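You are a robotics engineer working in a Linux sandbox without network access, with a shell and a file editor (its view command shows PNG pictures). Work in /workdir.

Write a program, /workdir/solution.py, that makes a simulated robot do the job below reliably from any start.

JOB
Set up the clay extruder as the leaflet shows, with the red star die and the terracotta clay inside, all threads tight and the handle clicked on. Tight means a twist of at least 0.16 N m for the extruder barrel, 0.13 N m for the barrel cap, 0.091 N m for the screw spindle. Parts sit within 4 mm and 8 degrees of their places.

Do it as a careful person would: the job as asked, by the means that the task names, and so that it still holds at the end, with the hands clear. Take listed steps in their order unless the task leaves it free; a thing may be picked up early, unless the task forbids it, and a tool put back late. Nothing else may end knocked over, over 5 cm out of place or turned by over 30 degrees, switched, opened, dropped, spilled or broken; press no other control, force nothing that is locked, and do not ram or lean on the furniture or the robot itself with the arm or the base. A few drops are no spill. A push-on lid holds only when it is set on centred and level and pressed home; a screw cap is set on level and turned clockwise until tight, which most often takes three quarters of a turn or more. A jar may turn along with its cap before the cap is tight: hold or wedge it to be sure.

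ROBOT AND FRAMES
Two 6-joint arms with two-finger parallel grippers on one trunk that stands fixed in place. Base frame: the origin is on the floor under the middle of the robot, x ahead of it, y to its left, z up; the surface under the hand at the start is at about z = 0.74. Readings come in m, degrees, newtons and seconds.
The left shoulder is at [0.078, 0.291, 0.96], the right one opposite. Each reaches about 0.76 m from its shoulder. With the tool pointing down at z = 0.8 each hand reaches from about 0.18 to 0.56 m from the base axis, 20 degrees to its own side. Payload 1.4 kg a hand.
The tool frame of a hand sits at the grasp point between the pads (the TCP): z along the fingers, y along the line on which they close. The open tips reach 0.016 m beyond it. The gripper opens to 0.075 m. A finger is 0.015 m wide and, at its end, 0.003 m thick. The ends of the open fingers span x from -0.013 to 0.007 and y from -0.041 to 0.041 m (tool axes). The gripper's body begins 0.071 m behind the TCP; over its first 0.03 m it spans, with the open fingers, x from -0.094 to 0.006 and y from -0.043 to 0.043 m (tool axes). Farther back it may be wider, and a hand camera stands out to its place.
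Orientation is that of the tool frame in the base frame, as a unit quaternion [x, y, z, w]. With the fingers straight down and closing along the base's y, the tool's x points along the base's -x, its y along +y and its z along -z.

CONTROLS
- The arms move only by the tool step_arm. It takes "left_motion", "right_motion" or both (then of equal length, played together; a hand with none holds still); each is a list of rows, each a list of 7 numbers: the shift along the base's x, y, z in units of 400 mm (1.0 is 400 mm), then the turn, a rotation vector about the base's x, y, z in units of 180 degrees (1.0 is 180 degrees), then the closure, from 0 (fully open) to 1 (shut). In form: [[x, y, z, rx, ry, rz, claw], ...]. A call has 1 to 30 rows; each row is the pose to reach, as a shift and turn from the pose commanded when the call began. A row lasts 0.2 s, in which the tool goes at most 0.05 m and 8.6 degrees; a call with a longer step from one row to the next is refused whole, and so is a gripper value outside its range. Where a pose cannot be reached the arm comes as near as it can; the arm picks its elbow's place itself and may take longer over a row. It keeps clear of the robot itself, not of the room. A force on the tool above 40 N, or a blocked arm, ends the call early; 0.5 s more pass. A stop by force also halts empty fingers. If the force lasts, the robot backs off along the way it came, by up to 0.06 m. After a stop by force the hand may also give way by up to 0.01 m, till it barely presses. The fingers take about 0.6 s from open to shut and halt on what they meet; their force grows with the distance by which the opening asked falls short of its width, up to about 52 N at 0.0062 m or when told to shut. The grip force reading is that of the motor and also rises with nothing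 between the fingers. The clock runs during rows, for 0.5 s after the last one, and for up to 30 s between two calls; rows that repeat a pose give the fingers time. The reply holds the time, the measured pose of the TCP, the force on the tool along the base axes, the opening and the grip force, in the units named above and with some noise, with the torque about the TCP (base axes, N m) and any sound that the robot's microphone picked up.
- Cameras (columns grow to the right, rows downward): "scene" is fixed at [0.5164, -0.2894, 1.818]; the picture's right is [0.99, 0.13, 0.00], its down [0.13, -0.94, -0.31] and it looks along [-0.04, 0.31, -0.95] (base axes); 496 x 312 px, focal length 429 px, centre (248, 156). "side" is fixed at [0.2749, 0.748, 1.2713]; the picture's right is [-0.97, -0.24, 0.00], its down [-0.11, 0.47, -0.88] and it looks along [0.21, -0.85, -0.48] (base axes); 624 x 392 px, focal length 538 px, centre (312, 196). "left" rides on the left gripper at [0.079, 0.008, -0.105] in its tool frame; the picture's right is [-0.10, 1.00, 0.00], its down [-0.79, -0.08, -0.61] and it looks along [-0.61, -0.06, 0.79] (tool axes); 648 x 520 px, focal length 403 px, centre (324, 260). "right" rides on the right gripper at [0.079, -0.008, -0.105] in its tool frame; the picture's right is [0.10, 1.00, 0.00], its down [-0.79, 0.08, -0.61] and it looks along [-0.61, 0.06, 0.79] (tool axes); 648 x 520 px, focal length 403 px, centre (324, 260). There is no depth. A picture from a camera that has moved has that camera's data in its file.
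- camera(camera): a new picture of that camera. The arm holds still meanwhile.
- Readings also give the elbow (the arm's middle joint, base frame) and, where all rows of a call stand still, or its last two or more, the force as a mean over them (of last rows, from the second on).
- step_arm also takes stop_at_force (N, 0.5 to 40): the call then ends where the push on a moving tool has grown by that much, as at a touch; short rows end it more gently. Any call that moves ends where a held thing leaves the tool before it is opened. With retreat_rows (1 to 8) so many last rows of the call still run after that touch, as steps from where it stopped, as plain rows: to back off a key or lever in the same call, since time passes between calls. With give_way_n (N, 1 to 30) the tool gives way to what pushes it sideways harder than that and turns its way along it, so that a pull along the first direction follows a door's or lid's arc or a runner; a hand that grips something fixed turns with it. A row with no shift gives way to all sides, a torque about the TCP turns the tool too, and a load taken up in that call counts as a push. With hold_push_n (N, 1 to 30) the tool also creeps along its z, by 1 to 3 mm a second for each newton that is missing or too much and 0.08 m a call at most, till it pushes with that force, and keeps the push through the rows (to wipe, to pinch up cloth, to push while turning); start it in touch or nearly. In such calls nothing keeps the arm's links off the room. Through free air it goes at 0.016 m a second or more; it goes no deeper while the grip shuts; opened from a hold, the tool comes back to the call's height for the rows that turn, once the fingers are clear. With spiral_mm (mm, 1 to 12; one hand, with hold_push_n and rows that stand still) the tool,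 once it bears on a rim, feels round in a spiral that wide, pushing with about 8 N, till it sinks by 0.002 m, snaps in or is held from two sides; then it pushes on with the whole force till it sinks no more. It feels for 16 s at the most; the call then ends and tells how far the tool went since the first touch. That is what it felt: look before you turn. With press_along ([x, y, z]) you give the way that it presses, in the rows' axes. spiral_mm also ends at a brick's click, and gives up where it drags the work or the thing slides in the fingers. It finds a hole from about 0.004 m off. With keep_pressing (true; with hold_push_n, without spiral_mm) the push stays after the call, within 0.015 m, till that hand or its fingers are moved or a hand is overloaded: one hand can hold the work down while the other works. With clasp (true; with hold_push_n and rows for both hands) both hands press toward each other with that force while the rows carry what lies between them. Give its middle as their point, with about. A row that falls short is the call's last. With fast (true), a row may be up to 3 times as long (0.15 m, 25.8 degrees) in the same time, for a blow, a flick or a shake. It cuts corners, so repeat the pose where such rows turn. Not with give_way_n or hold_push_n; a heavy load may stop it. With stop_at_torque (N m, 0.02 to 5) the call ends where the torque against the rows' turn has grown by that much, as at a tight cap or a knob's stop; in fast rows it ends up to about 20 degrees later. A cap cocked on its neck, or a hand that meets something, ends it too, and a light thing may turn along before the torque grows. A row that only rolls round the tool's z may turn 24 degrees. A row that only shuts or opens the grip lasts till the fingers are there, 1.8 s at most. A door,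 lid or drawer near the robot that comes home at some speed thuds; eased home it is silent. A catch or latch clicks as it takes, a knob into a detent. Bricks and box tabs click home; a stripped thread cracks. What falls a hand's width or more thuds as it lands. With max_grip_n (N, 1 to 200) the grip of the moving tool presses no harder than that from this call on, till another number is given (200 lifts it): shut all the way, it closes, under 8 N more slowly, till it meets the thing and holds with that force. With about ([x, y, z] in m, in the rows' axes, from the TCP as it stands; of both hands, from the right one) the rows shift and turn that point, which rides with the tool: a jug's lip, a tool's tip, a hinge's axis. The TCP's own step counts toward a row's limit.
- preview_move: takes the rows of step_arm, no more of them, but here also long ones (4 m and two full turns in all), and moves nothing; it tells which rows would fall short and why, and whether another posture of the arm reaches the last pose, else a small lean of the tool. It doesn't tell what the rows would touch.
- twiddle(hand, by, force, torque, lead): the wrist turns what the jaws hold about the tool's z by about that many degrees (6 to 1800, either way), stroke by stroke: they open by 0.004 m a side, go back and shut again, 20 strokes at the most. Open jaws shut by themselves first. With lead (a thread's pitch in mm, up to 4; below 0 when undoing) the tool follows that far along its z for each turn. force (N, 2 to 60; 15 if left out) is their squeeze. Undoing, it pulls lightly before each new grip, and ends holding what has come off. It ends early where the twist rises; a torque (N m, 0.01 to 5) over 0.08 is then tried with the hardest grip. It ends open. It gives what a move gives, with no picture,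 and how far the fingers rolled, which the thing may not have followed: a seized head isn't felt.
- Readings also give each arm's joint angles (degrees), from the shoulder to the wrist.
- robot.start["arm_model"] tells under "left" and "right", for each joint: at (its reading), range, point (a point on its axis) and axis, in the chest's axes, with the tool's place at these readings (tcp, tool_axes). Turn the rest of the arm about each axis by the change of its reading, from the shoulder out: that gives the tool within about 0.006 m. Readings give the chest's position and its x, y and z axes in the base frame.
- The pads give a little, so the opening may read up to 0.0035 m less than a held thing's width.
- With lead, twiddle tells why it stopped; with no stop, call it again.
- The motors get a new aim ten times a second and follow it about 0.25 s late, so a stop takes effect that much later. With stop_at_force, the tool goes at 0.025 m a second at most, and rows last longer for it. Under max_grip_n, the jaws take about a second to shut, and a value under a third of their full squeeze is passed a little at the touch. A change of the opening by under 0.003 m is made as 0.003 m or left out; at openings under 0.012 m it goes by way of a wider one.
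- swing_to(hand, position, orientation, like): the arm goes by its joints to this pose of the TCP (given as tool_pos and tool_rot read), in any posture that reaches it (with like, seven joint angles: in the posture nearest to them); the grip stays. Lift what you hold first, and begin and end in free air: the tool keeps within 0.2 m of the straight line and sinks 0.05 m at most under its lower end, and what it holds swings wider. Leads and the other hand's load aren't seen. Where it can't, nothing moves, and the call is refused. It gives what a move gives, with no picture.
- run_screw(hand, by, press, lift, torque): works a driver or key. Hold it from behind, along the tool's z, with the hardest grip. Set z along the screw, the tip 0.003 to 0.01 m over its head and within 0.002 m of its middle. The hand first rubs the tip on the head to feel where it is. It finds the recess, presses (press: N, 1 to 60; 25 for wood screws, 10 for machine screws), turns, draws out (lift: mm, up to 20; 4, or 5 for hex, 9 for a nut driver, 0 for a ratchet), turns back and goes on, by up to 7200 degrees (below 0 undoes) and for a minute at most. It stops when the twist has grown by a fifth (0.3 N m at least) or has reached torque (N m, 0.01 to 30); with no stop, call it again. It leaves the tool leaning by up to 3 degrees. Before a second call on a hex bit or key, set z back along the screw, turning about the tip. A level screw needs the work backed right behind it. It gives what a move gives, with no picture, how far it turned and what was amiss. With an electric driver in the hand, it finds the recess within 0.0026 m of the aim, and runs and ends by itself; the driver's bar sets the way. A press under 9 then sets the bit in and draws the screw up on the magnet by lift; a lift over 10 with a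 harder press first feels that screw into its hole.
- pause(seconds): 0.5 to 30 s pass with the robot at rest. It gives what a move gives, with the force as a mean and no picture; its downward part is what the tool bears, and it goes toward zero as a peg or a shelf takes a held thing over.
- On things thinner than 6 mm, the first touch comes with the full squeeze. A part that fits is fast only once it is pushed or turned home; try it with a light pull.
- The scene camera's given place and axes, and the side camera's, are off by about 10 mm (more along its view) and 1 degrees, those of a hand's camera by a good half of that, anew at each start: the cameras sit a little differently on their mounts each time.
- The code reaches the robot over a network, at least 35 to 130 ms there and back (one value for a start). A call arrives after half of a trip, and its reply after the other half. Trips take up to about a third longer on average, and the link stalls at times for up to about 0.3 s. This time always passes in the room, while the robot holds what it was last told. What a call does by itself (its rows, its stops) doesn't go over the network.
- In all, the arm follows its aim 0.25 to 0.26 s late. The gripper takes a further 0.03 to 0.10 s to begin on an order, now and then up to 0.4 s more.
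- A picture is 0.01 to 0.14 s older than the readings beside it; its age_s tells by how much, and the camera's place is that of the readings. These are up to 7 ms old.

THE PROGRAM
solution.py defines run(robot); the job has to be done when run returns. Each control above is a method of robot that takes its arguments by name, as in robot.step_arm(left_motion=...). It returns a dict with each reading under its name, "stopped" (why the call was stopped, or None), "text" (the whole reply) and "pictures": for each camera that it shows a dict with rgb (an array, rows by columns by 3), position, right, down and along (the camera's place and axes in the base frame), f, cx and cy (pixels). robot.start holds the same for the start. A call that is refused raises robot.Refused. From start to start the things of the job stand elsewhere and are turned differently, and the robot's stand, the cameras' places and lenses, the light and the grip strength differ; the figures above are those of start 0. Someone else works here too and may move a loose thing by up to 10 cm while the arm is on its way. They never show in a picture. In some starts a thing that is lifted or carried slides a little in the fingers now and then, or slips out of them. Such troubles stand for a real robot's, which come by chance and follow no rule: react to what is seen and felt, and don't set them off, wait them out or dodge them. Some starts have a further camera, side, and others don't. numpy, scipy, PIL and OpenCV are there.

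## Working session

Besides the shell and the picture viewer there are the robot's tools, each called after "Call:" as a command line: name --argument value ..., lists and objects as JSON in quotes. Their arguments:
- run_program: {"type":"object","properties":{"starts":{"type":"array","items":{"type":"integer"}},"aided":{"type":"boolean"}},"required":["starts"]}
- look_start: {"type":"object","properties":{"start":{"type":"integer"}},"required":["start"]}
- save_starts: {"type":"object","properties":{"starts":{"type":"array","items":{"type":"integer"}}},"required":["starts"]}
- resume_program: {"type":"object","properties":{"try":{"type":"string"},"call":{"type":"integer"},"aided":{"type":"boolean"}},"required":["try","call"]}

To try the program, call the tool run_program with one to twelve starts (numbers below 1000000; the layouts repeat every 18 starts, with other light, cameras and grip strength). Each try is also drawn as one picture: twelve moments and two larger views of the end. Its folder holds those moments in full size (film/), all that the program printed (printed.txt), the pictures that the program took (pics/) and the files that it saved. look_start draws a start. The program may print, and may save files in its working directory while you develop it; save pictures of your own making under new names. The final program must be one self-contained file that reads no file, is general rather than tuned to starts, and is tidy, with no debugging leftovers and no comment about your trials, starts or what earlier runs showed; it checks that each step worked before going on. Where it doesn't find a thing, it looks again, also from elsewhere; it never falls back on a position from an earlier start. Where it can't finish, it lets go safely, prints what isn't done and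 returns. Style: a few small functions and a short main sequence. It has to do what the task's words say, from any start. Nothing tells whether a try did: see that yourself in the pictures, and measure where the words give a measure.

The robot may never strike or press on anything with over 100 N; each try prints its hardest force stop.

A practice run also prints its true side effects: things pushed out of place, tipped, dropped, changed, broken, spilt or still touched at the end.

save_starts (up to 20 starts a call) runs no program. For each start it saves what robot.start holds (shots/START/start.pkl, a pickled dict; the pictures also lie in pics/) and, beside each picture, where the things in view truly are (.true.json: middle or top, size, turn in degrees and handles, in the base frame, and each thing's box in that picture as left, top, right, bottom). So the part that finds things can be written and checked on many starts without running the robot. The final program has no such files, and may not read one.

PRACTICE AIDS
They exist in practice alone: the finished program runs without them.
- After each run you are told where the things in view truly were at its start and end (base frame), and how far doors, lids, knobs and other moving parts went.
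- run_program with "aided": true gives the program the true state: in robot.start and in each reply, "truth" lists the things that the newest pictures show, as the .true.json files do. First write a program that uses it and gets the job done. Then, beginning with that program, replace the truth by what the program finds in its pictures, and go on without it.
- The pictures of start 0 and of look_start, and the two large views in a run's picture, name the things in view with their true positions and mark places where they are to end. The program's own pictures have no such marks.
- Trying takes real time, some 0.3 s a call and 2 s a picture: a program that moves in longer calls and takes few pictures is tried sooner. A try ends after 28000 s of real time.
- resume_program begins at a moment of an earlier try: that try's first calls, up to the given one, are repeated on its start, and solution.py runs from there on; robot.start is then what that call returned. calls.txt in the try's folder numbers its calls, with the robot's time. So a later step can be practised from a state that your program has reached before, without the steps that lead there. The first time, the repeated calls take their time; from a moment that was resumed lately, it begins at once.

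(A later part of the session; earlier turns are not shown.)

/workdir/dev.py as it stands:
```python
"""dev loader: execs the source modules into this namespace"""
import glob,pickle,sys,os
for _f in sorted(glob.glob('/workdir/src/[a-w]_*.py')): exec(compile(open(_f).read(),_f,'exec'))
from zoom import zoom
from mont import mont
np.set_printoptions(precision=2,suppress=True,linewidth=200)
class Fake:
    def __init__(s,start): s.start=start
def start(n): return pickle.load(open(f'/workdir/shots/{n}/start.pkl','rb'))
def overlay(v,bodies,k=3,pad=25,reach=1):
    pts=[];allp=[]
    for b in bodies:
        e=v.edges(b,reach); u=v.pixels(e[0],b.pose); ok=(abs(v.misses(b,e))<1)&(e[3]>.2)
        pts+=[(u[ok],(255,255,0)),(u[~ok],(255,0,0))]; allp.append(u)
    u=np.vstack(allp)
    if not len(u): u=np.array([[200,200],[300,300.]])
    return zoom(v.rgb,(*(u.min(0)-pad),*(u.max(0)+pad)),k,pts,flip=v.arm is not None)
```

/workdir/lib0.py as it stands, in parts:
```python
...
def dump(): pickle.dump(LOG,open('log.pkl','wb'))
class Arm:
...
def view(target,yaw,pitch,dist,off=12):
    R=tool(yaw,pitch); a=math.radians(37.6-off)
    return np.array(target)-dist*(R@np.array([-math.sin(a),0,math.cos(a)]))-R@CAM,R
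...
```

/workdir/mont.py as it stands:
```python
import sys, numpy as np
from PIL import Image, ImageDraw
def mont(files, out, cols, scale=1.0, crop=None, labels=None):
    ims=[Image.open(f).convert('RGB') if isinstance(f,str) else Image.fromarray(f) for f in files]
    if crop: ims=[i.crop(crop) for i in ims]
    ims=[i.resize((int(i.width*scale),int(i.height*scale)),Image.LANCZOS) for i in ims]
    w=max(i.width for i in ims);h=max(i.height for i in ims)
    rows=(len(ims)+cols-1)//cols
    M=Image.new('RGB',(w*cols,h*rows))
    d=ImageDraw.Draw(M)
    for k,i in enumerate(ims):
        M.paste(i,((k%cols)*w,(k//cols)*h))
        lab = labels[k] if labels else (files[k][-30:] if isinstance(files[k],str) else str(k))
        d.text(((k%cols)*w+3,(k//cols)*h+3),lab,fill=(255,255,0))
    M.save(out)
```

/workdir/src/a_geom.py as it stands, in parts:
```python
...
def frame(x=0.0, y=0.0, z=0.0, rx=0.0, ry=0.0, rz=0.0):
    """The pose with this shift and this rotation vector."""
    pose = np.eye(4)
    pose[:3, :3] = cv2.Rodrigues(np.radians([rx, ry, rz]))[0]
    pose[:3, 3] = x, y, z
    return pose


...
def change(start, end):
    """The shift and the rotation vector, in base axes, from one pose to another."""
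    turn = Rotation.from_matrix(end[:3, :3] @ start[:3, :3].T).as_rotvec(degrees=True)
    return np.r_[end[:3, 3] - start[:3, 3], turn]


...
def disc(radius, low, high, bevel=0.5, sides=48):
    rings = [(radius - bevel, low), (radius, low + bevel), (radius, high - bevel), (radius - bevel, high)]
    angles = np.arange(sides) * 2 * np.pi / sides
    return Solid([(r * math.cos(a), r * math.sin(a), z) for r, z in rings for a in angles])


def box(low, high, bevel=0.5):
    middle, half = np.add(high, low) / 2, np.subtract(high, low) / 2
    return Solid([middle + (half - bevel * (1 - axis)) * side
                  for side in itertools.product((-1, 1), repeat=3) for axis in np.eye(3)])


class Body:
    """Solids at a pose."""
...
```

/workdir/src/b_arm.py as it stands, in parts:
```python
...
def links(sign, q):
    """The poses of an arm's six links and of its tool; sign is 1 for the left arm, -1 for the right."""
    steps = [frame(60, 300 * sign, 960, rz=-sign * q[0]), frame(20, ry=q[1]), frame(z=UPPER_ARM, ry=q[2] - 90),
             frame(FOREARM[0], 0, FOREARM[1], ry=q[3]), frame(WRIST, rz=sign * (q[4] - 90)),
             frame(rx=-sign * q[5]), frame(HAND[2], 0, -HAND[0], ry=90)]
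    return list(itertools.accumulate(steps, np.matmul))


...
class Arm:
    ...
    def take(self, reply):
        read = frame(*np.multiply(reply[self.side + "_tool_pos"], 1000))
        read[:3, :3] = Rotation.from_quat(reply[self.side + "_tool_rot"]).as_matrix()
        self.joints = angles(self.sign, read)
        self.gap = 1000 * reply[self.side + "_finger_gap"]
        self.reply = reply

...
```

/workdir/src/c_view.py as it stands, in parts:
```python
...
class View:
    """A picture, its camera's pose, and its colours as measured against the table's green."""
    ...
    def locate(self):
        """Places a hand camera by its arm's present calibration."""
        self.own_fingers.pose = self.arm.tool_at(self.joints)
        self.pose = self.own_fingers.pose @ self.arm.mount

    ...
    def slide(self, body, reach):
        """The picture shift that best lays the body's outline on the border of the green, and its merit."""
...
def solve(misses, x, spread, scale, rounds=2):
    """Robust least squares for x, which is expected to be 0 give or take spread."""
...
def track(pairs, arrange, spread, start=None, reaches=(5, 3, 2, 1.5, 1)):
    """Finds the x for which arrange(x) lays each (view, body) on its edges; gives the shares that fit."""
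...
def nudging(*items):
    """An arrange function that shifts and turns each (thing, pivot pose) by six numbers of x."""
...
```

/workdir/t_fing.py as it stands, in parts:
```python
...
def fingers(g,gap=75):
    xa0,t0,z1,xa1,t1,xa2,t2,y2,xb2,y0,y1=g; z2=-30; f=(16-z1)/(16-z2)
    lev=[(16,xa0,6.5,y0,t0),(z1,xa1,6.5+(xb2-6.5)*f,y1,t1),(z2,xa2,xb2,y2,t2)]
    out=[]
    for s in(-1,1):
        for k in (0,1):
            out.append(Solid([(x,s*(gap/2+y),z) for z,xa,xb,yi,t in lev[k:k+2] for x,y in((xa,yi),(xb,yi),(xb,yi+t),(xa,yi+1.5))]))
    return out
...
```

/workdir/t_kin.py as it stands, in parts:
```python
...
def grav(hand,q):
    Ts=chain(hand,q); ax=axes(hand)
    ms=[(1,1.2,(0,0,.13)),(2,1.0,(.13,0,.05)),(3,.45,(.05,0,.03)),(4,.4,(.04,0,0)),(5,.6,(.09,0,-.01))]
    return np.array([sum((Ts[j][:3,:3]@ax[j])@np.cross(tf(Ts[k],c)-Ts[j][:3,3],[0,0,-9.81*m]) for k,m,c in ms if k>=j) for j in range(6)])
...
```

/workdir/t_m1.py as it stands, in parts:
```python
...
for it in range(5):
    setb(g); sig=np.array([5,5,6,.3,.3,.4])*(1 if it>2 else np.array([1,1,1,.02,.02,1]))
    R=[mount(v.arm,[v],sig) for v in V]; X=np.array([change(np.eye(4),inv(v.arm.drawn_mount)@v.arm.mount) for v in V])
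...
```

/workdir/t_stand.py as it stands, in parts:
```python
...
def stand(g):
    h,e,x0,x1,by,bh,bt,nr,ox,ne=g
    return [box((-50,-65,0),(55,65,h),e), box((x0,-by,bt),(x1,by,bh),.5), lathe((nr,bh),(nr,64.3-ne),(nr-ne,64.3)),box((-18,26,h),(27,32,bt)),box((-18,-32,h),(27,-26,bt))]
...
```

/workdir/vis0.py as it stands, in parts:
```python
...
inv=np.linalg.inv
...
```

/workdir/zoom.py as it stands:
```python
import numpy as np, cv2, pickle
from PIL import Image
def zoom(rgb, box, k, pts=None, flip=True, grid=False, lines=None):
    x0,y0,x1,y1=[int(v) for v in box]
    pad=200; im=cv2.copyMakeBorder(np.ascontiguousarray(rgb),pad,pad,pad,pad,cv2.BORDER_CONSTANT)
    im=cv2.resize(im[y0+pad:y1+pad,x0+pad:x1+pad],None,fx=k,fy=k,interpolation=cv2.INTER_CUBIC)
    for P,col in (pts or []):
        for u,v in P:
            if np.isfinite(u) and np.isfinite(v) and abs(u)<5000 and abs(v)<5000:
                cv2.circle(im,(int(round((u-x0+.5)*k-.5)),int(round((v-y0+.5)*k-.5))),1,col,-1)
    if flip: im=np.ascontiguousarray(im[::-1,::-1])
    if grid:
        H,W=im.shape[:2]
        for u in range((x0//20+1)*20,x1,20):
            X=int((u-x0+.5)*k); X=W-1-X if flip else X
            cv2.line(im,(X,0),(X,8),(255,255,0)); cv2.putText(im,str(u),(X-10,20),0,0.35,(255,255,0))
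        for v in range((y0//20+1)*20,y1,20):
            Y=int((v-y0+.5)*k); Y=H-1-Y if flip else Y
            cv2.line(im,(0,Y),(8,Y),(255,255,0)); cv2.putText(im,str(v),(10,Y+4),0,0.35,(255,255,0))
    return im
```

View /workdir/v/a.png

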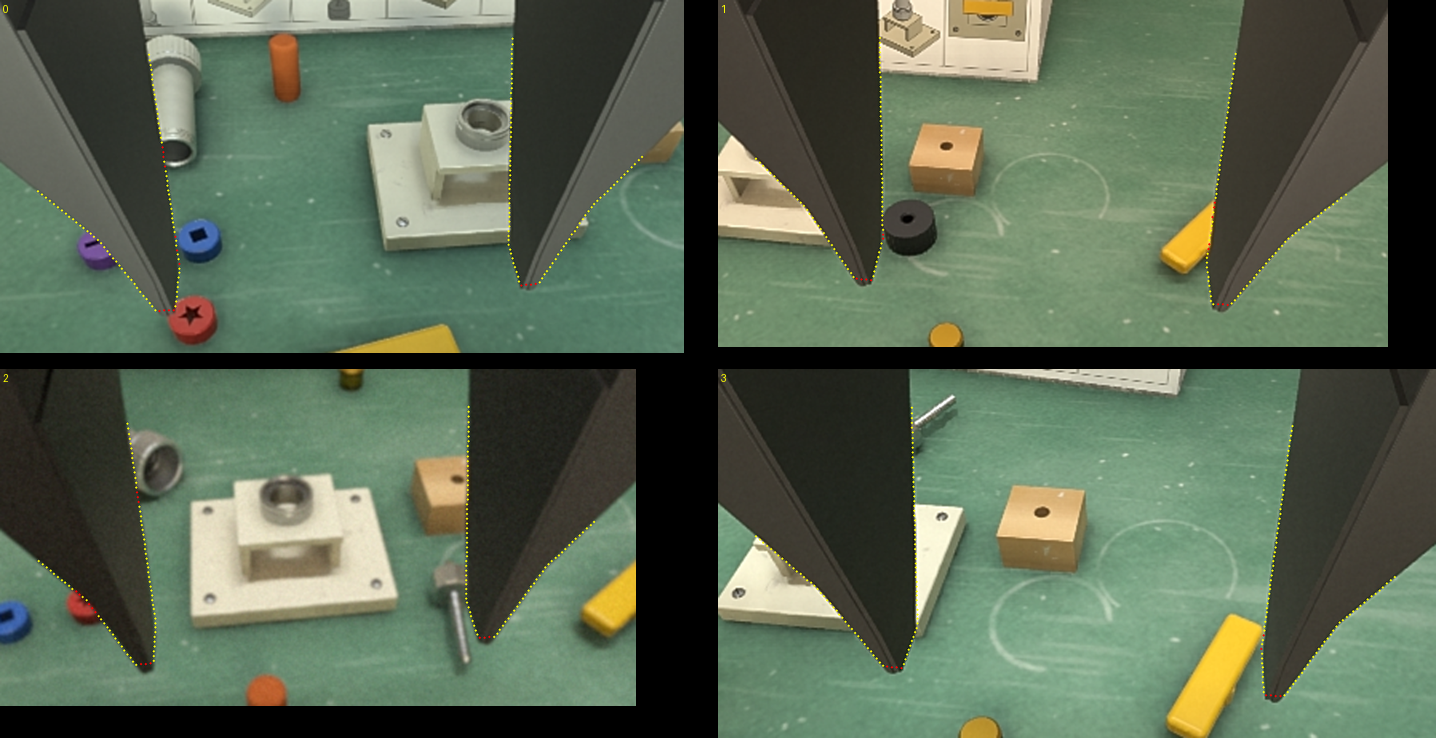

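```bash
cd /workdir && sed -i 's/    BORDER = .*/    BORDER = [(-38, 1.9, -20), (-4.2, 0, 15.3), (5.9, 0, 15.3), (5.9, 3.1, 15.3), (5.9, 5.7, 2), (5.9, 6.8, -4), (5.9, 8.3, -12), (5.9, 13.8, -25)]/' src/a_geom.py && sed -i 's/if it>2 else/if it>-1 else/' t_m1.py && python3 t_m1.py
```

```text
0.86 0.9 0.34529194 [ 0.69  0.21 -0.9  -0.17  0.    0.03] [3.75 3.74 6.36 0.21 0.14 0.36]
[[-36.66, 1.35, -20.0], [-5.22, 0.0, 14.96], [6.56, 0.0, 14.96], [6.56, 2.89, 14.96], [6.56, 5.21, 2.0], [6.56, 6.26, -4.0], [6.56, 7.76, -12.0], [6.56, 13.2, -25.0]]
0.91 0.98 0.35142264 [ 0.7   0.12 -0.11  0.    0.    0.04] [3.69 3.7  6.34 0.23 0.15 0.37]
[[-36.32, 1.26, -20.0], [-5.55, 0.0, 14.84], [6.71, 0.0, 14.84], [6.71, 2.81, 14.84], [6.71, 5.11, 2.0], [6.71, 6.16, -4.0], [6.71, 7.64, -12.0], [6.71, 13.07, -25.0]]
0.91 0.98 0.3514802 [ 0.69  0.09 -0.08  0.01  0.    0.03] [3.67 3.7  6.33 0.23 0.16 0.37]
[[-36.24, 1.25, -20.0], [-5.69, 0.0, 14.82], [6.75, 0.0, 14.82], [6.75, 2.79, 14.82], [6.75, 5.08, 2.0], [6.75, 6.13, -4.0], [6.75, 7.62, -12.0], [6.75, 13.04, -25.0]]
0.91 0.98 0.35184225 [ 0.69  0.07 -0.06  0.01  0.    0.03] [3.66 3.7  6.33 0.23 0.16 0.37]
[[-36.21, 1.25, -20.0], [-5.74, 0.0, 14.8], [6.76, 0.0, 14.8], [6.76, 2.79, 14.8], [6.76, 5.07, 2.0], [6.76, 6.13, -4.0], [6.76, 7.6, -12.0], [6.76, 13.02, -25.0]]
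0.9 0.98 0.35192466 [ 0.68  0.07 -0.07  0.01  0.    0.03] [3.66 3.7  6.33 0.23 0.16 0.37]
[[-36.2, 1.25, -20.0], [-5.76, 0.0, 14.8], [6.77, 0.0, 14.8], [6.77, 2.79, 14.8], [6.77, 5.07, 2.0], [6.77, 6.13, -4.0], [6.77, 7.6, -12.0], [6.77, 13.02, -25.0]]
[[-2.76 -3.99  0.9   0.47 -0.08 -0.53]
 [-1.2  -1.11 -2.63  0.32 -0.13  0.35]
 [ 2.99  0.1  -7.8  -0.12 -0.02 -0.2 ]
 [ 0.21  2.25 -9.71 -0.06 -0.13  0.03]
 [-0.67  1.07 -6.09 -0.2   0.09 -0.  ]
 [ 5.42 -4.36 -2.7  -0.16  0.08 -0.03]]
[0.94 0.97 0.97 1.   0.95 0.98 0.99 0.97 0.97 0.99 0.98 0.96 0.98 1.   0.99 0.96 0.99 0.9  0.99 0.96 0.97 0.99 1.   0.95 0.98 0.99 0.99 0.98 0.97 0.99 0.98 0.97 0.97 0.99 0.98 0.96]
```

View /workdir/v/a.png

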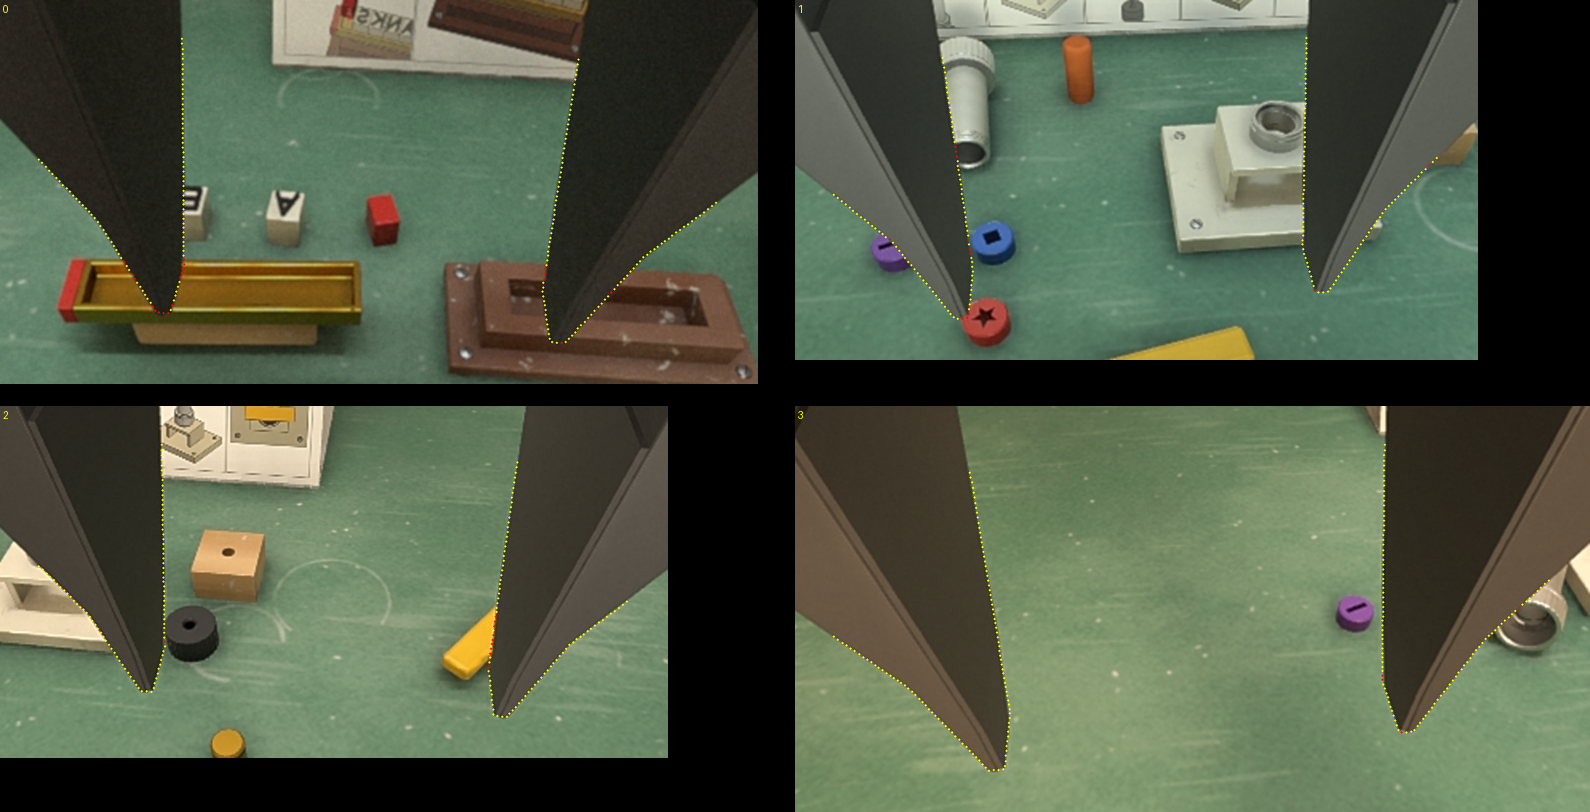

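```bash
cd /workdir && sed -i 's/    BORDER = .*/    BORDER = [(-36.2, 1.25, -20), (-5.8, 0, 14.8), (6.8, 0, 14.8), (6.8, 2.8, 14.8), (6.8, 5.1, 2), (6.8, 6.1, -4),\n              (6.8, 7.6, -12), (6.8, 13, -25)]/' src/a_geom.py && cat > src/d_cal.py <<'E'
# ---------------------------------------------------------------- calibration

STAND = [box((-50, -65, 0), (55, 65, 14.1), 0.7), box((-28.1, -32.1, 44), (30, 32.1, 50.3)), disc(16.75, 50.3, 64.3, 0.7),
         box((-18, 26, 14.1), (27, 32, 44)), box((-18, -32, 14.1), (27, -26, 44))]


def fit_mount(view):
    """Finds how the hand camera sits on its gripper from the outline of the open fingers."""
    arm = view.arm

    def arrange(x):
        arm.mount = arm.drawn_mount @ frame(*x)
        view.locate()
    guesses = []
    for depth in range(-21, 22, 3):
        arrange([0, 0, depth])
        shift, merit = view.slide(view.own_fingers, 54)
        guesses.append((merit, [*(-shift / view.focus * (135 - depth)), depth, 0, 0, 0]))
    return track([(view, view.own_fingers)], arrange, [5, 5, 6, 0.3, 0.3, 0.4], max(guesses)[1])[0] > 0.75


def fit_camera(view, stand, reach):
    """Corrects the view's pose by the outline of the stand; gives the share of the outline that fits."""
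    start, results = view.pose, []
    for depth, turn in itertools.product((0, -12, 12), (0, -4, 4)):
        view.pose = stand.pose @ frame(rz=turn) @ inv(stand.pose) @ start @ frame(z=depth)
        shift, merit = view.slide(stand, reach)
        results.append((merit, view.pose @ frame(0, 0, 0, *np.degrees([shift[1], -shift[0], 0]) / view.focus)))
    view.pose = max(results, key=lambda result: result[0])[1]
    return track([(view, stand)], nudging((view, stand.pose)), [8, 8, 8, 2, 2, 2], reaches=(6, 4, 3, 2, 1.5, 1, 1))[0]


E
cat > t_c1.py <<'E'
from dev import *
import time
out=[]
for st in (0,2,9):
    L=pickle.load(open(f'runs/004_start{st}/log.pkl','rb')); s=start(st)
    A={h:Arm(Fake(s),h) for h in('left','right')}
    for h,a in A.items(): print(fit_mount(View(s['pictures'][h],a)))
    c={0:(510,50),2:(510,250),9:(560,100)}[st]; S=Body(STAND,frame(*c,740)); t=time.time(); sh=[]
    for l in L[1:]:
        a=A[l['cam']]; a.take(l['read']); v=View(l['pic'],a); r=fit_camera(v,S,60); sh.append(r)
        out.append(dict(st=st,h=l['cam'],q=v.joints,M=inv(S.pose)@v.pose,mount=a.mount,share=r,c=c))
    print(np.round(sh,2),time.time()-t)
pickle.dump(out,open('cal_fits.pkl','wb'))
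E
python3 t_c1.py; cat > t_c2.py <<'E'
from dev import *
from t_kin import grav
F=pickle.load(open('cal_fits.pkl','rb'))
for st in (0,2,9):
  for h in('left','right'):
    G=[o for o in F if o['st']==st and o['h']==h]; sg=1 if h=='left' else -1
    Q=np.array([o['q'] for o in G]); dQ=np.sign(np.diff(Q,axis=0,prepend=Q[:1])); tau=np.array([grav(h,q) for q in Q]); ok=np.array([o['share']>.7 for o in G])
    def res(x):
        return np.array([change(np.eye(4),inv(frame(*o['c'],740)@frame(x[12],x[13],0,0,0,x[14]))@links(sg,q+x[:6]+x[15:21]*t+x[21:27]*s)[-1]@frame(*x[6:12])@o['mount']@inv(o['M'])) for o,q,t,s in zip(G,Q,tau,dQ)])[ok]
    for name,mt,fl,bl in(('base',.5,0,0),('freemount',5,0,0),('flex',.5,.5,0),('flex+bl',.5,.5,.2)):
        sp=np.maximum([2]*6+[mt]*3+[.3]*3+[.1,.1,.01]+[fl]*6+[bl]*6,1e-4)
        x=solve(lambda x:(res(x)/[.7,.7,.7,.15,.15,.15]).ravel(),np.zeros(27),sp,2,8)
        print(st,h,name.ljust(9),res(x).std(0),x[:6],x[6:12],x[15:21] if fl else '',x[21:] if bl else '')
E
python3 t_c2.py
```

```text
True
True
[0.85 0.92 0.83 0.8  0.84 0.88 0.83 0.86 0.89 0.82 0.84 0.89 0.91 0.89 0.85 0.9  0.83 0.85 0.82 0.86 0.87 0.86 0.89 0.84 0.82 0.8  0.76 0.82 0.81 0.81 0.94 0.83] 23.10934066772461
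True
True
[0.82 0.85 0.86 0.94 0.86 0.94 0.83 0.84 0.85 0.84 0.83 0.86 0.82 0.84 0.81 0.89 0.8  0.74 0.81 0.76 0.8  0.92 0.9  0.55 0.8  0.87 0.88 0.9  0.91 0.87 0.6  0.51] 17.23747205734253
True
True
[0.89 0.89 0.75 0.94 0.88 0.91 0.94 0.89 0.88 0.92 0.72 0.88 0.65 0.88 0.72 0.87 0.92 0.95 0.91 0.83 0.55 0.89 0.88 0.84 0.82 0.83 0.91 0.88 0.87 0.89 0.91 0.83] 16.14188027381897
0 left base      [0.47 0.85 0.8  0.11 0.08 0.12] [-0.61 -0.09  0.76 -0.3  -1.57 -1.08] [-0.27  0.38 -0.01  0.1   0.35 -0.08]  
0 left freemount [0.49 0.84 0.81 0.11 0.08 0.12] [-0.6  -0.1   0.79 -0.33 -1.56 -0.97] [-0.39  0.63 -0.11  0.11  0.35  0.02]  
0 left flex      [0.47 0.84 0.79 0.11 0.08 0.12] [-0.62 -0.24  0.72 -0.3  -1.57 -1.08] [-0.24  0.37  0.16  0.1   0.32 -0.08] [ 0.    0.02 -0.01  0.15  0.13 -0.01] 
0 left flex+bl   [0.29 0.41 0.74 0.1  0.06 0.12] [-0.64 -0.23  0.58 -0.28 -1.59 -1.07] [ 0.04  0.29 -0.11  0.09  0.32 -0.06] [ 0.    0.02  0.01  0.16  0.21 -0.  ] [-0.12 -0.04 -0.03 -0.05 -0.04 -0.05]
0 right base      [1.59 1.38 1.45 0.17 0.09 0.09] [ 0.32 -1.98  3.43 -3.86 -0.73  2.52] [ 0.52 -0.08 -0.11  0.44 -0.14  0.08]  
0 right freemount [1.45 1.39 1.54 0.17 0.09 0.09] [ 0.3  -2.01  3.08 -3.47 -0.73  2.53] [ 1.83  0.07  1.2   0.44 -0.17  0.06]  
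0 right flex      [1.25 1.18 0.73 0.21 0.16 0.1 ] [ 0.33 -3.23  3.02 -3.77 -0.68  2.57] [ 0.26 -0.    0.04  0.38 -0.18  0.06] [ 0.    0.11  0.1  -0.11  0.28 -0.  ] 
0 right flex+bl   [0.64 0.98 0.67 0.18 0.21 0.06] [ 0.34 -3.2   3.29 -3.35 -0.52  2.64] [ 0.62  0.09 -0.06  0.21 -0.24  0.03] [ 0.    0.11  0.02 -0.42  0.56 -0.  ] [-0.13 -0.06 -0.07 -0.03 -0.14  0.02]
2 left base      [0.39 0.95 1.77 0.14 0.14 0.12] [ 0.18 -1.28  2.1  -2.31  0.22 -0.52] [ 0.05 -0.09 -0.44 -0.11 -0.48  0.04]  
2 left freemount [0.45 0.92 1.69 0.14 0.14 0.12] [ 0.18 -1.18  2.08 -2.36  0.22 -0.55] [ 0.03 -0.13 -1.08 -0.11 -0.51  0.01]  
2 left flex      [0.33 0.91 0.55 0.15 0.2  0.12] [ 0.17 -2.47  2.55 -2.31  0.2  -0.52] [ 0.02 -0.12 -0.01 -0.12 -0.49  0.04] [ 0.    0.13 -0.12  0.67  0.28 -0.  ] 
2 left flex+bl   [0.33 0.48 0.46 0.16 0.19 0.09] [ 0.15 -2.55  2.05 -2.28  0.17 -0.54] [ 0.07 -0.12 -0.08 -0.14 -0.51  0.04] [ 0.    0.14 -0.03  0.63  0.38  0.  ] [-0.13 -0.04 -0.01 -0.01 -0.09 -0.08]
2 right base      [1.72 1.23 1.49 0.06 0.13 0.21] [-0.3   2.59 -2.92  3.36  1.65 -2.36] [-0.75 -0.44  0.33 -0.11  0.22  0.07]  
2 right freemount [2.09 0.62 1.38 0.08 0.11 0.21] [-0.58  1.88 -0.9   2.15  1.66 -2.45] [-6.8   1.76  0.33 -0.28  0.14 -0.06]  
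2 right flex      [1.65 0.98 1.24 0.08 0.11 0.23] [-0.25  3.37 -0.65  2.85  1.87 -2.3 ] [-0.64 -0.39  0.3  -0.28  0.19  0.06] [ 0.   -0.06 -0.42  0.55 -0.55  0.  ] 
2 right flex+bl   [1.06 0.95 0.54 0.14 0.18 0.17] [-0.41  3.28 -1.74  2.92  1.56 -2.39] [-0.58 -0.29  0.21 -0.01  0.24  0.03] [ 0.   -0.05 -0.25  0.45 -0.32  0.  ] [-0.12 -0.08  0.04 -0.04 -0.17 -0.18]
9 left base      [1.55 1.74 2.22 0.28 0.21 0.14] [ 1.01  1.29 -1.54  1.73  3.32 -2.33] [-1.59 -0.61  0.04 -0.08 -0.18  0.22]  
9 left freemount [1.4  1.91 2.31 0.28 0.21 0.14] [ 1.05  1.21 -1.04  1.34  3.31 -2.46] [-3.3  -0.81 -1.12 -0.12 -0.17  0.06]  
9 left flex      [1.06 1.66 1.78 0.25 0.3  0.15] [ 1.03  2.3  -1.35  1.53  3.23 -2.36] [-1.17 -0.49  0.12 -0.19 -0.14  0.19] [ 0.   -0.08 -0.08  0.58 -0.71 -0.01] 
9 left flex+bl   [0.92 1.16 1.41 0.24 0.29 0.15] [ 1.06  2.04 -2.42  1.59  3.22 -2.33] [-0.87 -0.54  0.03 -0.21 -0.12  0.2 ] [ 0.   -0.05  0.08  0.53 -0.68 -0.  ] [-0.15 -0.01  0.2   0.14 -0.08 -0.11]
9 right base      [1.96 1.22 1.43 0.09 0.19 0.13] [-1.44  2.22 -2.14  3.87 -0.82  0.83] [-1.52 -0.37  0.44 -0.32  0.1   0.12]  
9 right freemount [1.26 0.83 1.57 0.09 0.15 0.14] [-1.5   1.88 -0.49  2.68 -0.7   0.87] [-6.89  0.18 -2.32 -0.48  0.03  0.02]  
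9 right flex      [1.28 1.06 0.95 0.15 0.14 0.16] [-1.52  3.19 -0.16  3.18 -0.8   0.84] [-1.29 -0.07  0.34 -0.39  0.21  0.04] [ 0.   -0.08 -0.37  0.77 -0.91  0.01] 
9 right flex+bl   [0.65 0.32 0.84 0.19 0.21 0.14] [-1.54  3.04 -0.31  2.84 -0.91  0.85] [-0.95  0.02  0.14 -0.3   0.39  0.01] [ 0.   -0.07 -0.32  0.86 -0.73  0.  ] [-0.15 -0.01 -0.01 -0.06  0.02 -0.21]
```

```bash
cd /workdir && cat > t_c2.py <<'E'
from dev import *
from t_kin import grav
F=pickle.load(open('cal_fits.pkl','rb'))
def links2(sign,q,g):
    steps = [frame(60, 300 * sign, 960, rz=-sign * q[0]), frame(20, ry=q[1]), frame(z=UPPER_ARM, ry=q[2] - 90),
             frame(FOREARM[0], 0, FOREARM[1], ry=q[3]), frame(WRIST, rz=sign * (q[4] - 90)),
             frame(rx=-sign * q[5]), frame(HAND[2], 0, -HAND[0], ry=90)]
    T=np.eye(4)
    for s,d in zip(steps,g.reshape(7,6)): T=T@frame(*d)@s
    return T
for st in (0,2,9):
  for h in('left',):
    G=[o for o in F if o['st']==st and o['h']==h]; sg=1 if h=='left' else -1
    Q=np.array([o['q'] for o in G]); dQ=np.sign(np.diff(Q,axis=0,prepend=Q[:1])); tau=np.array([grav(h,q) for q in Q]); ok=np.array([o['share']>.78 for o in G]); ok[0]=False
    Qc=np.radians(Q-Q.mean(0))
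    terms=dict(flex=(tau,.5),bl=(dQ,.2),gsign=(np.tanh(tau/.05),.3),scale=(Qc,2),quad=(Qc**2,2),s2=(np.sin(2*np.radians(Q)),1),c2=(np.cos(2*np.radians(Q)),1))
    for use in (['bl'],['bl','flex'],['bl','gsign'],['bl','scale'],['bl','scale','quad'],['bl','scale','flex'],['bl','geo'],['bl','len'],['bl','len','flex']):
        tt=[u for u in use if u in terms]; n=15+6*len(tt)
        geo=np.tile([2,2,2,0,0,0] if 'len' in use else [0,0,0,.5,.5,.5] if 'geo' in use else [0]*6,7).astype(float); gi=np.nonzero(geo)[0]
        def res(x):
            dq=x[:6]+sum(terms[u][0]*x[15+6*i:21+6*i] for i,u in enumerate(tt)); g=np.zeros(42); g[gi]=x[n:]
            return np.array([change(np.eye(4),inv(frame(*o['c'],740)@frame(x[12],x[13],0,0,0,x[14]))@links2(sg,q,g)@frame(*x[6:12])@o['mount']@inv(o['M'])) for o,q in zip(G,Q+dq)])[ok]
        sp=np.maximum([2]*6+[.7]*3+[.3]*3+[.1,.1,.01]+[terms[u][1] for u in tt for _ in range(6)]+list(geo[gi]),1e-4)
        x=solve(lambda x:(res(x)/[.4,.4,.4,.1,.1,.1]).ravel(),np.zeros(len(sp)),sp,3,5)
        print(st,'+'.join(use).ljust(14),res(x).std(0),x[15:n] if len(tt)<3 else x[21:n])
E
python3 t_c2.py
```

```text
0 bl             [0.32 0.39 0.77 0.09 0.06 0.11] [-0.12 -0.05 -0.07 -0.08 -0.04 -0.06]
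0 bl+flex        [0.29 0.4  0.74 0.09 0.06 0.11] [-0.11 -0.05 -0.05 -0.06 -0.04 -0.05  0.    0.03 -0.03  0.23  0.18 -0.01]
0 bl+gsign       [0.32 0.39 0.77 0.09 0.06 0.11] [-0.12 -0.05 -0.07 -0.08 -0.04 -0.05  0.    0.    0.01 -0.01  0.02 -0.04]
0 bl+scale       [0.3  0.41 0.74 0.08 0.06 0.11] [-0.12 -0.04 -0.03 -0.03 -0.04 -0.04  0.29  0.21 -0.02 -0.16  0.08  0.02]
0 bl+scale+quad  [0.3  0.36 0.65 0.08 0.06 0.11] [ 0.21  0.22 -0.01 -0.17  0.02  0.03 -1.12 -0.29  0.08 -0.05 -0.61 -0.12]
0 bl+scale+flex  [0.28 0.41 0.74 0.08 0.06 0.11] [ 0.28  0.4   0.01 -0.07  0.07  0.02  0.   -0.02  0.05  0.1   0.02 -0.01]
0 bl+geo         [0.39 0.4  0.58 0.08 0.05 0.07] [-0.12 -0.04 -0.01 -0.03 -0.04 -0.04]
0 bl+len         [0.36 0.35 0.32 0.08 0.05 0.11] [-0.12 -0.04  0.01 -0.01 -0.04 -0.06]
0 bl+len+flex    [0.31 0.36 0.32 0.08 0.04 0.11] [-0.12 -0.03  0.02 -0.   -0.04 -0.06  0.    0.02  0.02  0.16  0.1  -0.01]
2 bl             [0.35 0.42 1.46 0.14 0.13 0.1 ] [-0.15  0.02 -0.05 -0.07 -0.11 -0.11]
2 bl+flex        [0.31 0.37 0.47 0.16 0.18 0.09] [-0.15 -0.04 -0.01 -0.01 -0.11 -0.11  0.    0.14 -0.03  0.59  0.46  0.  ]
2 bl+gsign       [0.33 0.38 1.48 0.15 0.13 0.09] [-0.15  0.02 -0.05 -0.07 -0.11 -0.11  0.   -0.02  0.04 -0.06  0.05  0.02]
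2 bl+scale       [0.48 0.31 0.4  0.13 0.13 0.09] [-0.15 -0.05  0.    0.01 -0.11 -0.1   0.46  0.04 -0.88 -1.11  0.13 -0.05]
2 bl+scale+quad  [0.51 0.33 0.35 0.12 0.13 0.07] [ 0.57  0.11 -0.82 -1.16  0.2  -0.07  0.64 -0.24  0.02 -0.07  0.38 -0.13]
2 bl+scale+flex  [0.45 0.32 0.35 0.13 0.12 0.09] [ 0.39 -0.74 -0.77 -0.87 -0.06 -0.05  0.    0.14 -0.05  0.36 -0.14  0.  ]
2 bl+geo         [0.28 0.29 0.24 0.1  0.06 0.09] [-0.14 -0.05 -0.   -0.03 -0.12 -0.09]
2 bl+len         [0.24 0.29 0.22 0.12 0.05 0.1 ] [-0.14 -0.07  0.   -0.03 -0.11 -0.1 ]
2 bl+len+flex    [0.24 0.29 0.21 0.12 0.05 0.1 ] [-0.14 -0.06 -0.   -0.03 -0.11 -0.1   0.    0.    0.03  0.06 -0.   -0.  ]
9 bl             [0.63 0.58 0.83 0.15 0.14 0.14] [-0.15 -0.05  0.18  0.14 -0.06 -0.11]
9 bl+flex        [0.39 0.32 0.4  0.1  0.19 0.16] [-0.15 -0.01  0.21  0.17 -0.07 -0.13  0.   -0.06  0.2   0.38 -0.68 -0.01]
9 bl+gsign       [0.58 0.43 0.84 0.15 0.12 0.17] [-0.16 -0.07  0.14  0.13 -0.05 -0.15  0.    0.03 -0.02  0.02 -0.2  -0.1 ]
9 bl+scale       [0.26 0.38 0.48 0.1  0.15 0.15] [-0.16 -0.07  0.05  0.07 -0.08 -0.09  0.45  0.31  0.72  0.36  1.02 -0.07]
9 bl+scale+quad  [0.25 0.37 0.57 0.05 0.13 0.13] [ 0.43  0.46  0.91  0.51  1.08 -0.1   1.78  0.16  0.16 -0.62  1.03  0.08]
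9 bl+scale+flex  [0.2  0.37 0.48 0.1  0.14 0.14] [ 0.49  0.39  0.79  0.48  1.01 -0.07  0.   -0.    0.23 -0.01 -0.04 -0.01]
9 bl+geo         [0.28 0.34 0.19 0.07 0.13 0.08] [-0.11 -0.1   0.06  0.1  -0.02 -0.01]
9 bl+len         [0.19 0.32 0.13 0.08 0.13 0.14] [-0.12 -0.09  0.03  0.06 -0.04 -0.08]
9 bl+len+flex    [0.18 0.31 0.14 0.08 0.11 0.14] [-0.12 -0.09  0.04  0.05 -0.05 -0.09  0.    0.04  0.06  0.2  -0.24 -0.01]
```

```bash
cd /workdir && cat > t_c3.py <<'E'
from dev import *
from t_kin import grav
F=pickle.load(open('cal_fits.pkl','rb'))
def links2(sign,q,g):
    steps = [frame(60, 300 * sign, 960, rz=-sign * q[0]), frame(20, ry=q[1]), frame(z=UPPER_ARM, ry=q[2] - 90),
             frame(FOREARM[0], 0, FOREARM[1], ry=q[3]), frame(WRIST, rz=sign * (q[4] - 90)),
             frame(rx=-sign * q[5]), frame(HAND[2], 0, -HAND[0], ry=90)]
    T=np.eye(4)
    for s,d in zip(steps,g.reshape(7,6)): T=T@frame(*d)@s
    return T
for st in (0,2,9):
  for h in('left','right'):
    G=[o for o in F if o['st']==st and o['h']==h]; sg=1 if h=='left' else -1
    Q=np.array([o['q'] for o in G]); dQ=np.sign(np.diff(Q,axis=0,prepend=Q[:1])); tau=np.array([grav(h,q) for q in Q]); ok=np.array([o['share']>.78 for o in G]); ok[0]=False
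    for name,g0 in (('baseT',[4,4,4,0,0,0]),('baseR',[0,0,0,.5,.5,0]),('baseTR',[4,4,4,.5,.5,0]),('len',None)):
        geo=np.tile([2,2,2,0,0,0.],7) if g0 is None else np.r_[g0,np.zeros(36)]; gi=np.nonzero(geo)[0]
        def res(x):
            dq=x[:6]-dQ*[.13,.06,0,0,.07,.08]; g=np.zeros(42); g[gi]=x[12:]
            return np.array([change(np.eye(4),inv(frame(*o['c'],740))@links2(sg,q,g)@frame(*x[6:12])@o['mount']@inv(o['M'])) for o,q in zip(G,Q+dq)])[ok]
        sp=np.array([2]*6+[.7]*3+[.3]*3+list(geo[gi]))
        x=solve(lambda x:(res(x)/[.4,.4,.4,.1,.1,.1]).ravel(),np.zeros(len(sp)),sp,3,5)
        print(st,h,name.ljust(7),res(x).std(0),x[:6],x[6:12],x[12:])
E
python3 t_c3.py
```

```text
0 left baseT   [0.38 0.39 0.71 0.07 0.05 0.11] [-0.34  0.3   0.48 -0.41 -1.62 -0.75] [-0.36  0.07 -0.49 -0.05  0.37  0.01] [0.23 3.11 0.9 ]
0 left baseR   [0.39 0.45 0.68 0.08 0.07 0.11] [-0.75  0.39  0.38 -0.32 -1.64 -1.14] [-0.43  0.52 -0.72  0.14  0.39 -0.05] [ 0.01 -0.11]
0 left baseTR  [0.36 0.45 0.45 0.07 0.04 0.09] [-0.38  0.36  0.42 -0.32 -1.89 -0.66] [-0.36  0.19 -0.7   0.04  0.38 -0.01] [ 4.95  7.83 -1.88  0.29 -0.28]
0 left len     [0.38 0.39 0.37 0.07 0.04 0.11] [-0.41  0.11  0.32 -0.05 -1.54 -0.8 ] [-0.03  0.06 -0.04  0.03  0.36  0.01] [ 0.25  2.38 -0.91 -1.14  0.43 -0.91 -0.04  0.43  0.29  0.05  0.43 -0.07  0.17  0.43  0.57 -0.33 -2.41  0.57 -0.33  0.51  0.28]
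0 right baseT   [0.17 0.5  0.73 0.07 0.09 0.05] [-0.6   0.22  0.35 -3.15 -0.77  1.85] [-1.11  0.52  0.24  0.07 -0.02 -0.03] [-13.96  -1.39   1.82]
0 right baseR   [0.18 0.4  0.47 0.05 0.08 0.05] [-0.69  1.01  0.11 -3.11 -1.14  1.96] [-1.41  0.45  0.1   0.    0.17 -0.02] [ 0.1 -0.9]
0 right baseTR  [0.17 0.41 0.47 0.05 0.08 0.05] [-0.71  1.    0.16 -3.2  -1.11  1.92] [-1.36  0.4   0.27 -0.01  0.15 -0.01] [-1.84 -0.2   0.93  0.08 -0.81]
0 right len     [0.13 0.46 0.31 0.06 0.08 0.06] [-0.51  0.15  0.1  -2.86 -0.66  1.86] [-0.05  0.07 -0.15  0.03  0.01  0.03] [-3.35 -0.11 -0.49 -1.96  0.77 -0.49  0.01  0.77 -1.56 -3.41  0.77 -1.53 -0.78  0.77 -0.29 -1.21  1.95 -0.29 -1.21  0.6   0.39]
2 left baseT   [0.34 0.35 0.27 0.12 0.07 0.11] [-0.01 -0.08  1.2  -2.66  0.18 -0.75] [-0.73  0.24  0.02 -0.1  -0.46 -0.02] [-5.9  -0.94  4.37]
2 left baseR   [0.34 0.37 0.25 0.11 0.07 0.1 ] [-0.08  0.28  0.74 -2.26  0.11 -0.79] [-1.32  0.39 -1.   -0.03 -0.36 -0.04] [ 0.08 -0.42]
2 left baseTR  [0.33 0.33 0.21 0.1  0.07 0.1 ] [ 0.06  0.41  1.08 -2.64  0.05 -0.63] [-0.87  0.24 -0.27 -0.07 -0.36 -0.02] [ 2.12  2.07  2.17  0.14 -0.51]
2 left len     [0.3  0.34 0.22 0.12 0.07 0.11] [-0.03 -0.1   0.76 -2.22  0.21 -0.74] [-0.08  0.01 -0.12 -0.07 -0.45  0.01] [-2.22 -0.22  0.5  -1.04 -0.12  0.5  -0.19 -0.12 -0.03 -2.08 -0.12 -1.21  0.59 -0.12 -0.01 -1.01 -0.85 -0.01 -1.01  0.12  0.68]
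2 right baseT   [1.34 0.92 0.91 0.05 0.08 0.21] [-0.28  1.07 -0.38  2.5   1.76 -2.16] [ 0.01  0.83 -0.26 -0.2   0.07 -0.17] [ 6.36  5.31 -0.68]
2 right baseR   [1.3  0.9  0.87 0.06 0.08 0.2 ] [-0.55  0.63 -0.04  2.22  1.68 -2.35] [ 0.14  0.69 -0.15 -0.33 -0.1  -0.15] [-0.47  0.28]
2 right baseTR  [1.32 0.94 0.76 0.05 0.07 0.2 ] [-0.42  0.55 -0.08  2.39  1.61 -2.18] [ 0.04  0.7  -0.17 -0.27 -0.08 -0.15] [ 3.38 -1.44 -1.74 -0.5   0.14]
2 right len     [1.07 0.64 0.43 0.05 0.06 0.21] [-0.37  0.95  0.19  2.08  1.85 -2.34] [-0.11  0.1   0.05 -0.31  0.02 -0.07] [ 1.18 -1.18  0.01  1.71 -0.19  0.01  0.16 -0.19  1.15  3.98 -0.19  1.42 -0.23 -0.19  0.71  0.37  2.3   0.71  0.37  0.83  0.89]
9 left baseT   [0.29 0.35 0.56 0.09 0.13 0.14] [ 0.6   0.04  0.36  1.17  3.29 -2.87] [-0.23  0.07 -0.58 -0.02 -0.25  0.06] [ 4.78 -7.46 -1.34]
9 left baseR   [0.28 0.38 0.46 0.1  0.14 0.12] [ 0.61 -0.27  0.58  0.92  3.09 -2.79] [ 0.16  0.14  0.5   0.05 -0.35  0.04] [0.44 0.3 ]
9 left baseTR  [0.26 0.36 0.45 0.08 0.13 0.12] [ 0.58 -0.08  0.39  1.18  3.06 -2.81] [-0.2   0.19 -0.43  0.08 -0.27  0.04] [ 5.42 -1.49 -2.97  0.36 -0.03]
9 left len     [0.19 0.34 0.31 0.08 0.13 0.14] [ 0.56  0.22  0.09  1.26  3.36 -2.89] [-0.06 -0.03  0.11  0.05 -0.25  0.07] [ 0.62 -2.59 -0.72  0.11 -0.42 -0.72  0.03 -0.42  1.09  2.78 -0.42  0.95 -1.87 -0.42  0.48  0.92 -1.77  0.48  0.92 -0.27  0.46]
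9 right baseT   [0.44 0.36 1.15 0.08 0.11 0.11] [-0.84  1.45  0.1   2.58 -0.74  1.5 ] [-0.98  0.7   0.3  -0.17 -0.04 -0.07] [ 8.91 -2.    3.88]
9 right baseR   [0.69 0.23 1.01 0.12 0.18 0.11] [-1.67  0.74  0.05  3.03 -0.84  0.71] [-1.08 -0.05  0.26 -0.5  -0.14  0.02] [-0.32  0.26]
9 right baseTR  [0.48 0.28 0.89 0.09 0.11 0.09] [-1.03  1.11  0.13  2.72 -1.07  1.49] [-0.8   0.43  0.35 -0.34 -0.14 -0.03] [ 9.7  -9.16  0.93 -0.54 -0.08]
9 right len     [0.39 0.34 0.56 0.07 0.09 0.11] [-0.83  1.55 -0.25  2.83 -0.64  1.39] [-0.23 -0.14  0.1  -0.25 -0.03  0.05] [ 2.38 -0.87  0.93  0.25 -1.87  0.93  0.39 -1.87  0.51  2.96 -1.87  1.44 -2.14 -1.87 -0.37  0.78  4.89 -0.37  0.78 -1.17  1.85]
```

```bash
cd /workdir && cat > t_c4.py <<'E'
from dev import *
from t_kin import grav
F=pickle.load(open('cal_fits.pkl','rb'))
def links2(sign,q,g):
    steps = [frame(60, 300 * sign, 960, rz=-sign * q[0]), frame(20, ry=q[1]), frame(z=UPPER_ARM, ry=q[2] - 90),
             frame(FOREARM[0], 0, FOREARM[1], ry=q[3]), frame(WRIST, rz=sign * (q[4] - 90)),
             frame(rx=-sign * q[5]), frame(HAND[2], 0, -HAND[0], ry=90)]
    T=np.eye(4)
    for s,d in zip(steps,g.reshape(7,6)): T=T@frame(*d)@s
    return T
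names=[f'z{j}' for j in range(6)]+['m'+c for c in 'xyzabc']+[f'L{i}{c}' for i in range(7) for c in 'xyzabc']+[f'fl{j}' for j in range(6)]+[f'bl{j}' for j in range(6)]+[f'sc{j}' for j in range(6)]+['T'+c for c in 'xyzabc']+['scale','focus']
sp=np.array([2]*6+[.7]*3+[.3]*3+[4,4,4,1,1,1]*7+[.5]*6+[.15]*6+[1.5]*6+[5,5,5,2,2,2]+[.01,.01])
D=[]
for st in (0,2,9):
  for h in('left','right'):
    G=[o for o in F if o['st']==st and o['h']==h]; sg=1 if h=='left' else -1
    Q=np.array([o['q'] for o in G]); dQ=np.sign(np.diff(Q,axis=0,prepend=Q[:1])); tau=np.array([grav(h,q) for q in Q]); ok=np.array([o['share']>.79 for o in G]); ok[0]=False
    def res(x):
        dq=x[:6]-dQ*([.13,.06,0,0,.07,.08]+x[60:66])+tau*x[54:60]+np.radians(Q-Q.mean(0))*x[66:72]
        def M(o):
            m=inv(o['M']).copy(); m[:3,3]*=1+x[78]; m[2,3]*=1+x[79]; return m
        return (np.array([change(np.eye(4),inv(frame(*o['c'],740))@links2(sg,q,x[12:54])@frame(*x[72:78])@frame(*x[6:12])@o['mount']@M(o)) for o,q in zip(G,Q+dq)])[ok]/[.3,.3,.3,.1,.1,.1]).ravel()
    x=np.zeros(80); x[:12]=solve(lambda y:res(np.r_[y,np.zeros(68)]),np.zeros(12),sp[:12],30,4)
    r=res(x); J=np.array([(res(x+e*1e-3)-r)*1e3 for e in np.diag(sp)]).T; D.append((r-J@(x/sp),J))
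def ev(S):
    out=[];X=[]
    for r,J in D:
        A=J[:,S]; H=A.T@A+np.eye(len(S)); x=-np.linalg.solve(H,A.T@r); out.append(((r+A@x)**2).sum()+x@x+np.linalg.slogdet(H)[1]); X.append(x*sp[S])
    return np.array(out),np.array(X)
S=list(range(12)); print(ev(S)[0],[len(d[0]) for d in D])
for it in range(7):
    c=sorted((ev(S+[k])[0].sum(),k) for k in range(80) if k not in S); S.append(c[0][1])
    print([(names[k],int(v)) for v,k in c[:6]],ev(S)[0].round())
print([names[k] for k in S]); print(ev(S)[1])
E
python3 t_c4.py
```

```text
[339.29 633.33 907.98 395.42 637.82 385.23] [126, 48, 114, 36, 96, 54]
[('L3x', 1584), ('L0c', 1591), ('L1x', 1599), ('L0x', 1603), ('L0b', 1641), ('L3z', 1716)] [327. 199. 236. 236. 292. 294.]
[('L5y', 1447), ('L0x', 1461), ('L0c', 1470), ('L0b', 1492), ('L0a', 1513), ('L4y', 1515)] [274. 194. 234. 235. 264. 247.]
[('L0x', 1312), ('L0c', 1320), ('L0b', 1340), ('L4y', 1367), ('L2y', 1367), ('L1y', 1367)] [277. 129. 218. 232. 246. 210.]
[('L0y', 1251), ('L4y', 1266), ('L2y', 1266), ('L3y', 1266), ('L1y', 1266), ('bl4', 1278)] [249. 131. 220. 231. 224. 195.]
[('bl4', 1220), ('L4x', 1231), ('L0b', 1232), ('L5b', 1232), ('fl3', 1232), ('sc0', 1234)] [247. 135. 217. 200. 226. 196.]
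[('L3a', 1181), ('bl1', 1198), ('L4x', 1201), ('fl3', 1203), ('L5b', 1208), ('L2z', 1209)] [246. 140. 222. 162. 231. 181.]
[('bl1', 1158), ('fl4', 1169), ('L4x', 1170), ('fl3', 1170), ('sc4', 1171), ('L0b', 1172)] [247. 139. 225. 142. 225. 181.]
['z0', 'z1', 'z2', 'z3', 'z4', 'z5', 'mx', 'my', 'mz', 'ma', 'mb', 'mc', 'L3x', 'L5y', 'L0x', 'L0y', 'bl4', 'L3a', 'bl1']
[[ -0.44   0.26   0.37  -0.28  -1.62  -0.76  -0.43   0.18  -0.66   0.02   0.38  -0.01   0.54  -2.55   0.4    4.51  -0.04   0.1   -0.02]
 [ -0.6    0.05   0.47  -3.07  -0.65   1.84  -1.03   0.23  -0.35  -0.04  -0.02   0.01  -1.61   2.18 -11.2   -1.07   0.02  -0.03  -0.03]
 [ -0.07  -0.18   1.02  -2.41   0.22  -0.84  -0.89   0.18  -1.74  -0.06  -0.46  -0.01  -3.    -1.05  -2.95  -0.79   0.04  -0.04   0.01]
 [ -0.34   0.9   -0.14   2.67   1.04  -1.71  -1.28  -0.49   0.3    0.29  -0.2    0.03   1.93   3.38   7.44   2.09   0.25  -0.85   0.06]
 [  0.57   0.31   0.09   1.19   3.3   -2.89  -0.63   0.14  -0.36   0.04  -0.24   0.05   1.22  -1.8    3.11  -5.42  -0.02   0.05   0.03]
 [ -1.08   1.11  -0.38   3.32  -0.86   1.45  -1.07   0.35   0.06  -0.33   0.05  -0.01   3.33   6.23   8.66  -6.21  -0.07  -0.3   -0.02]]
```

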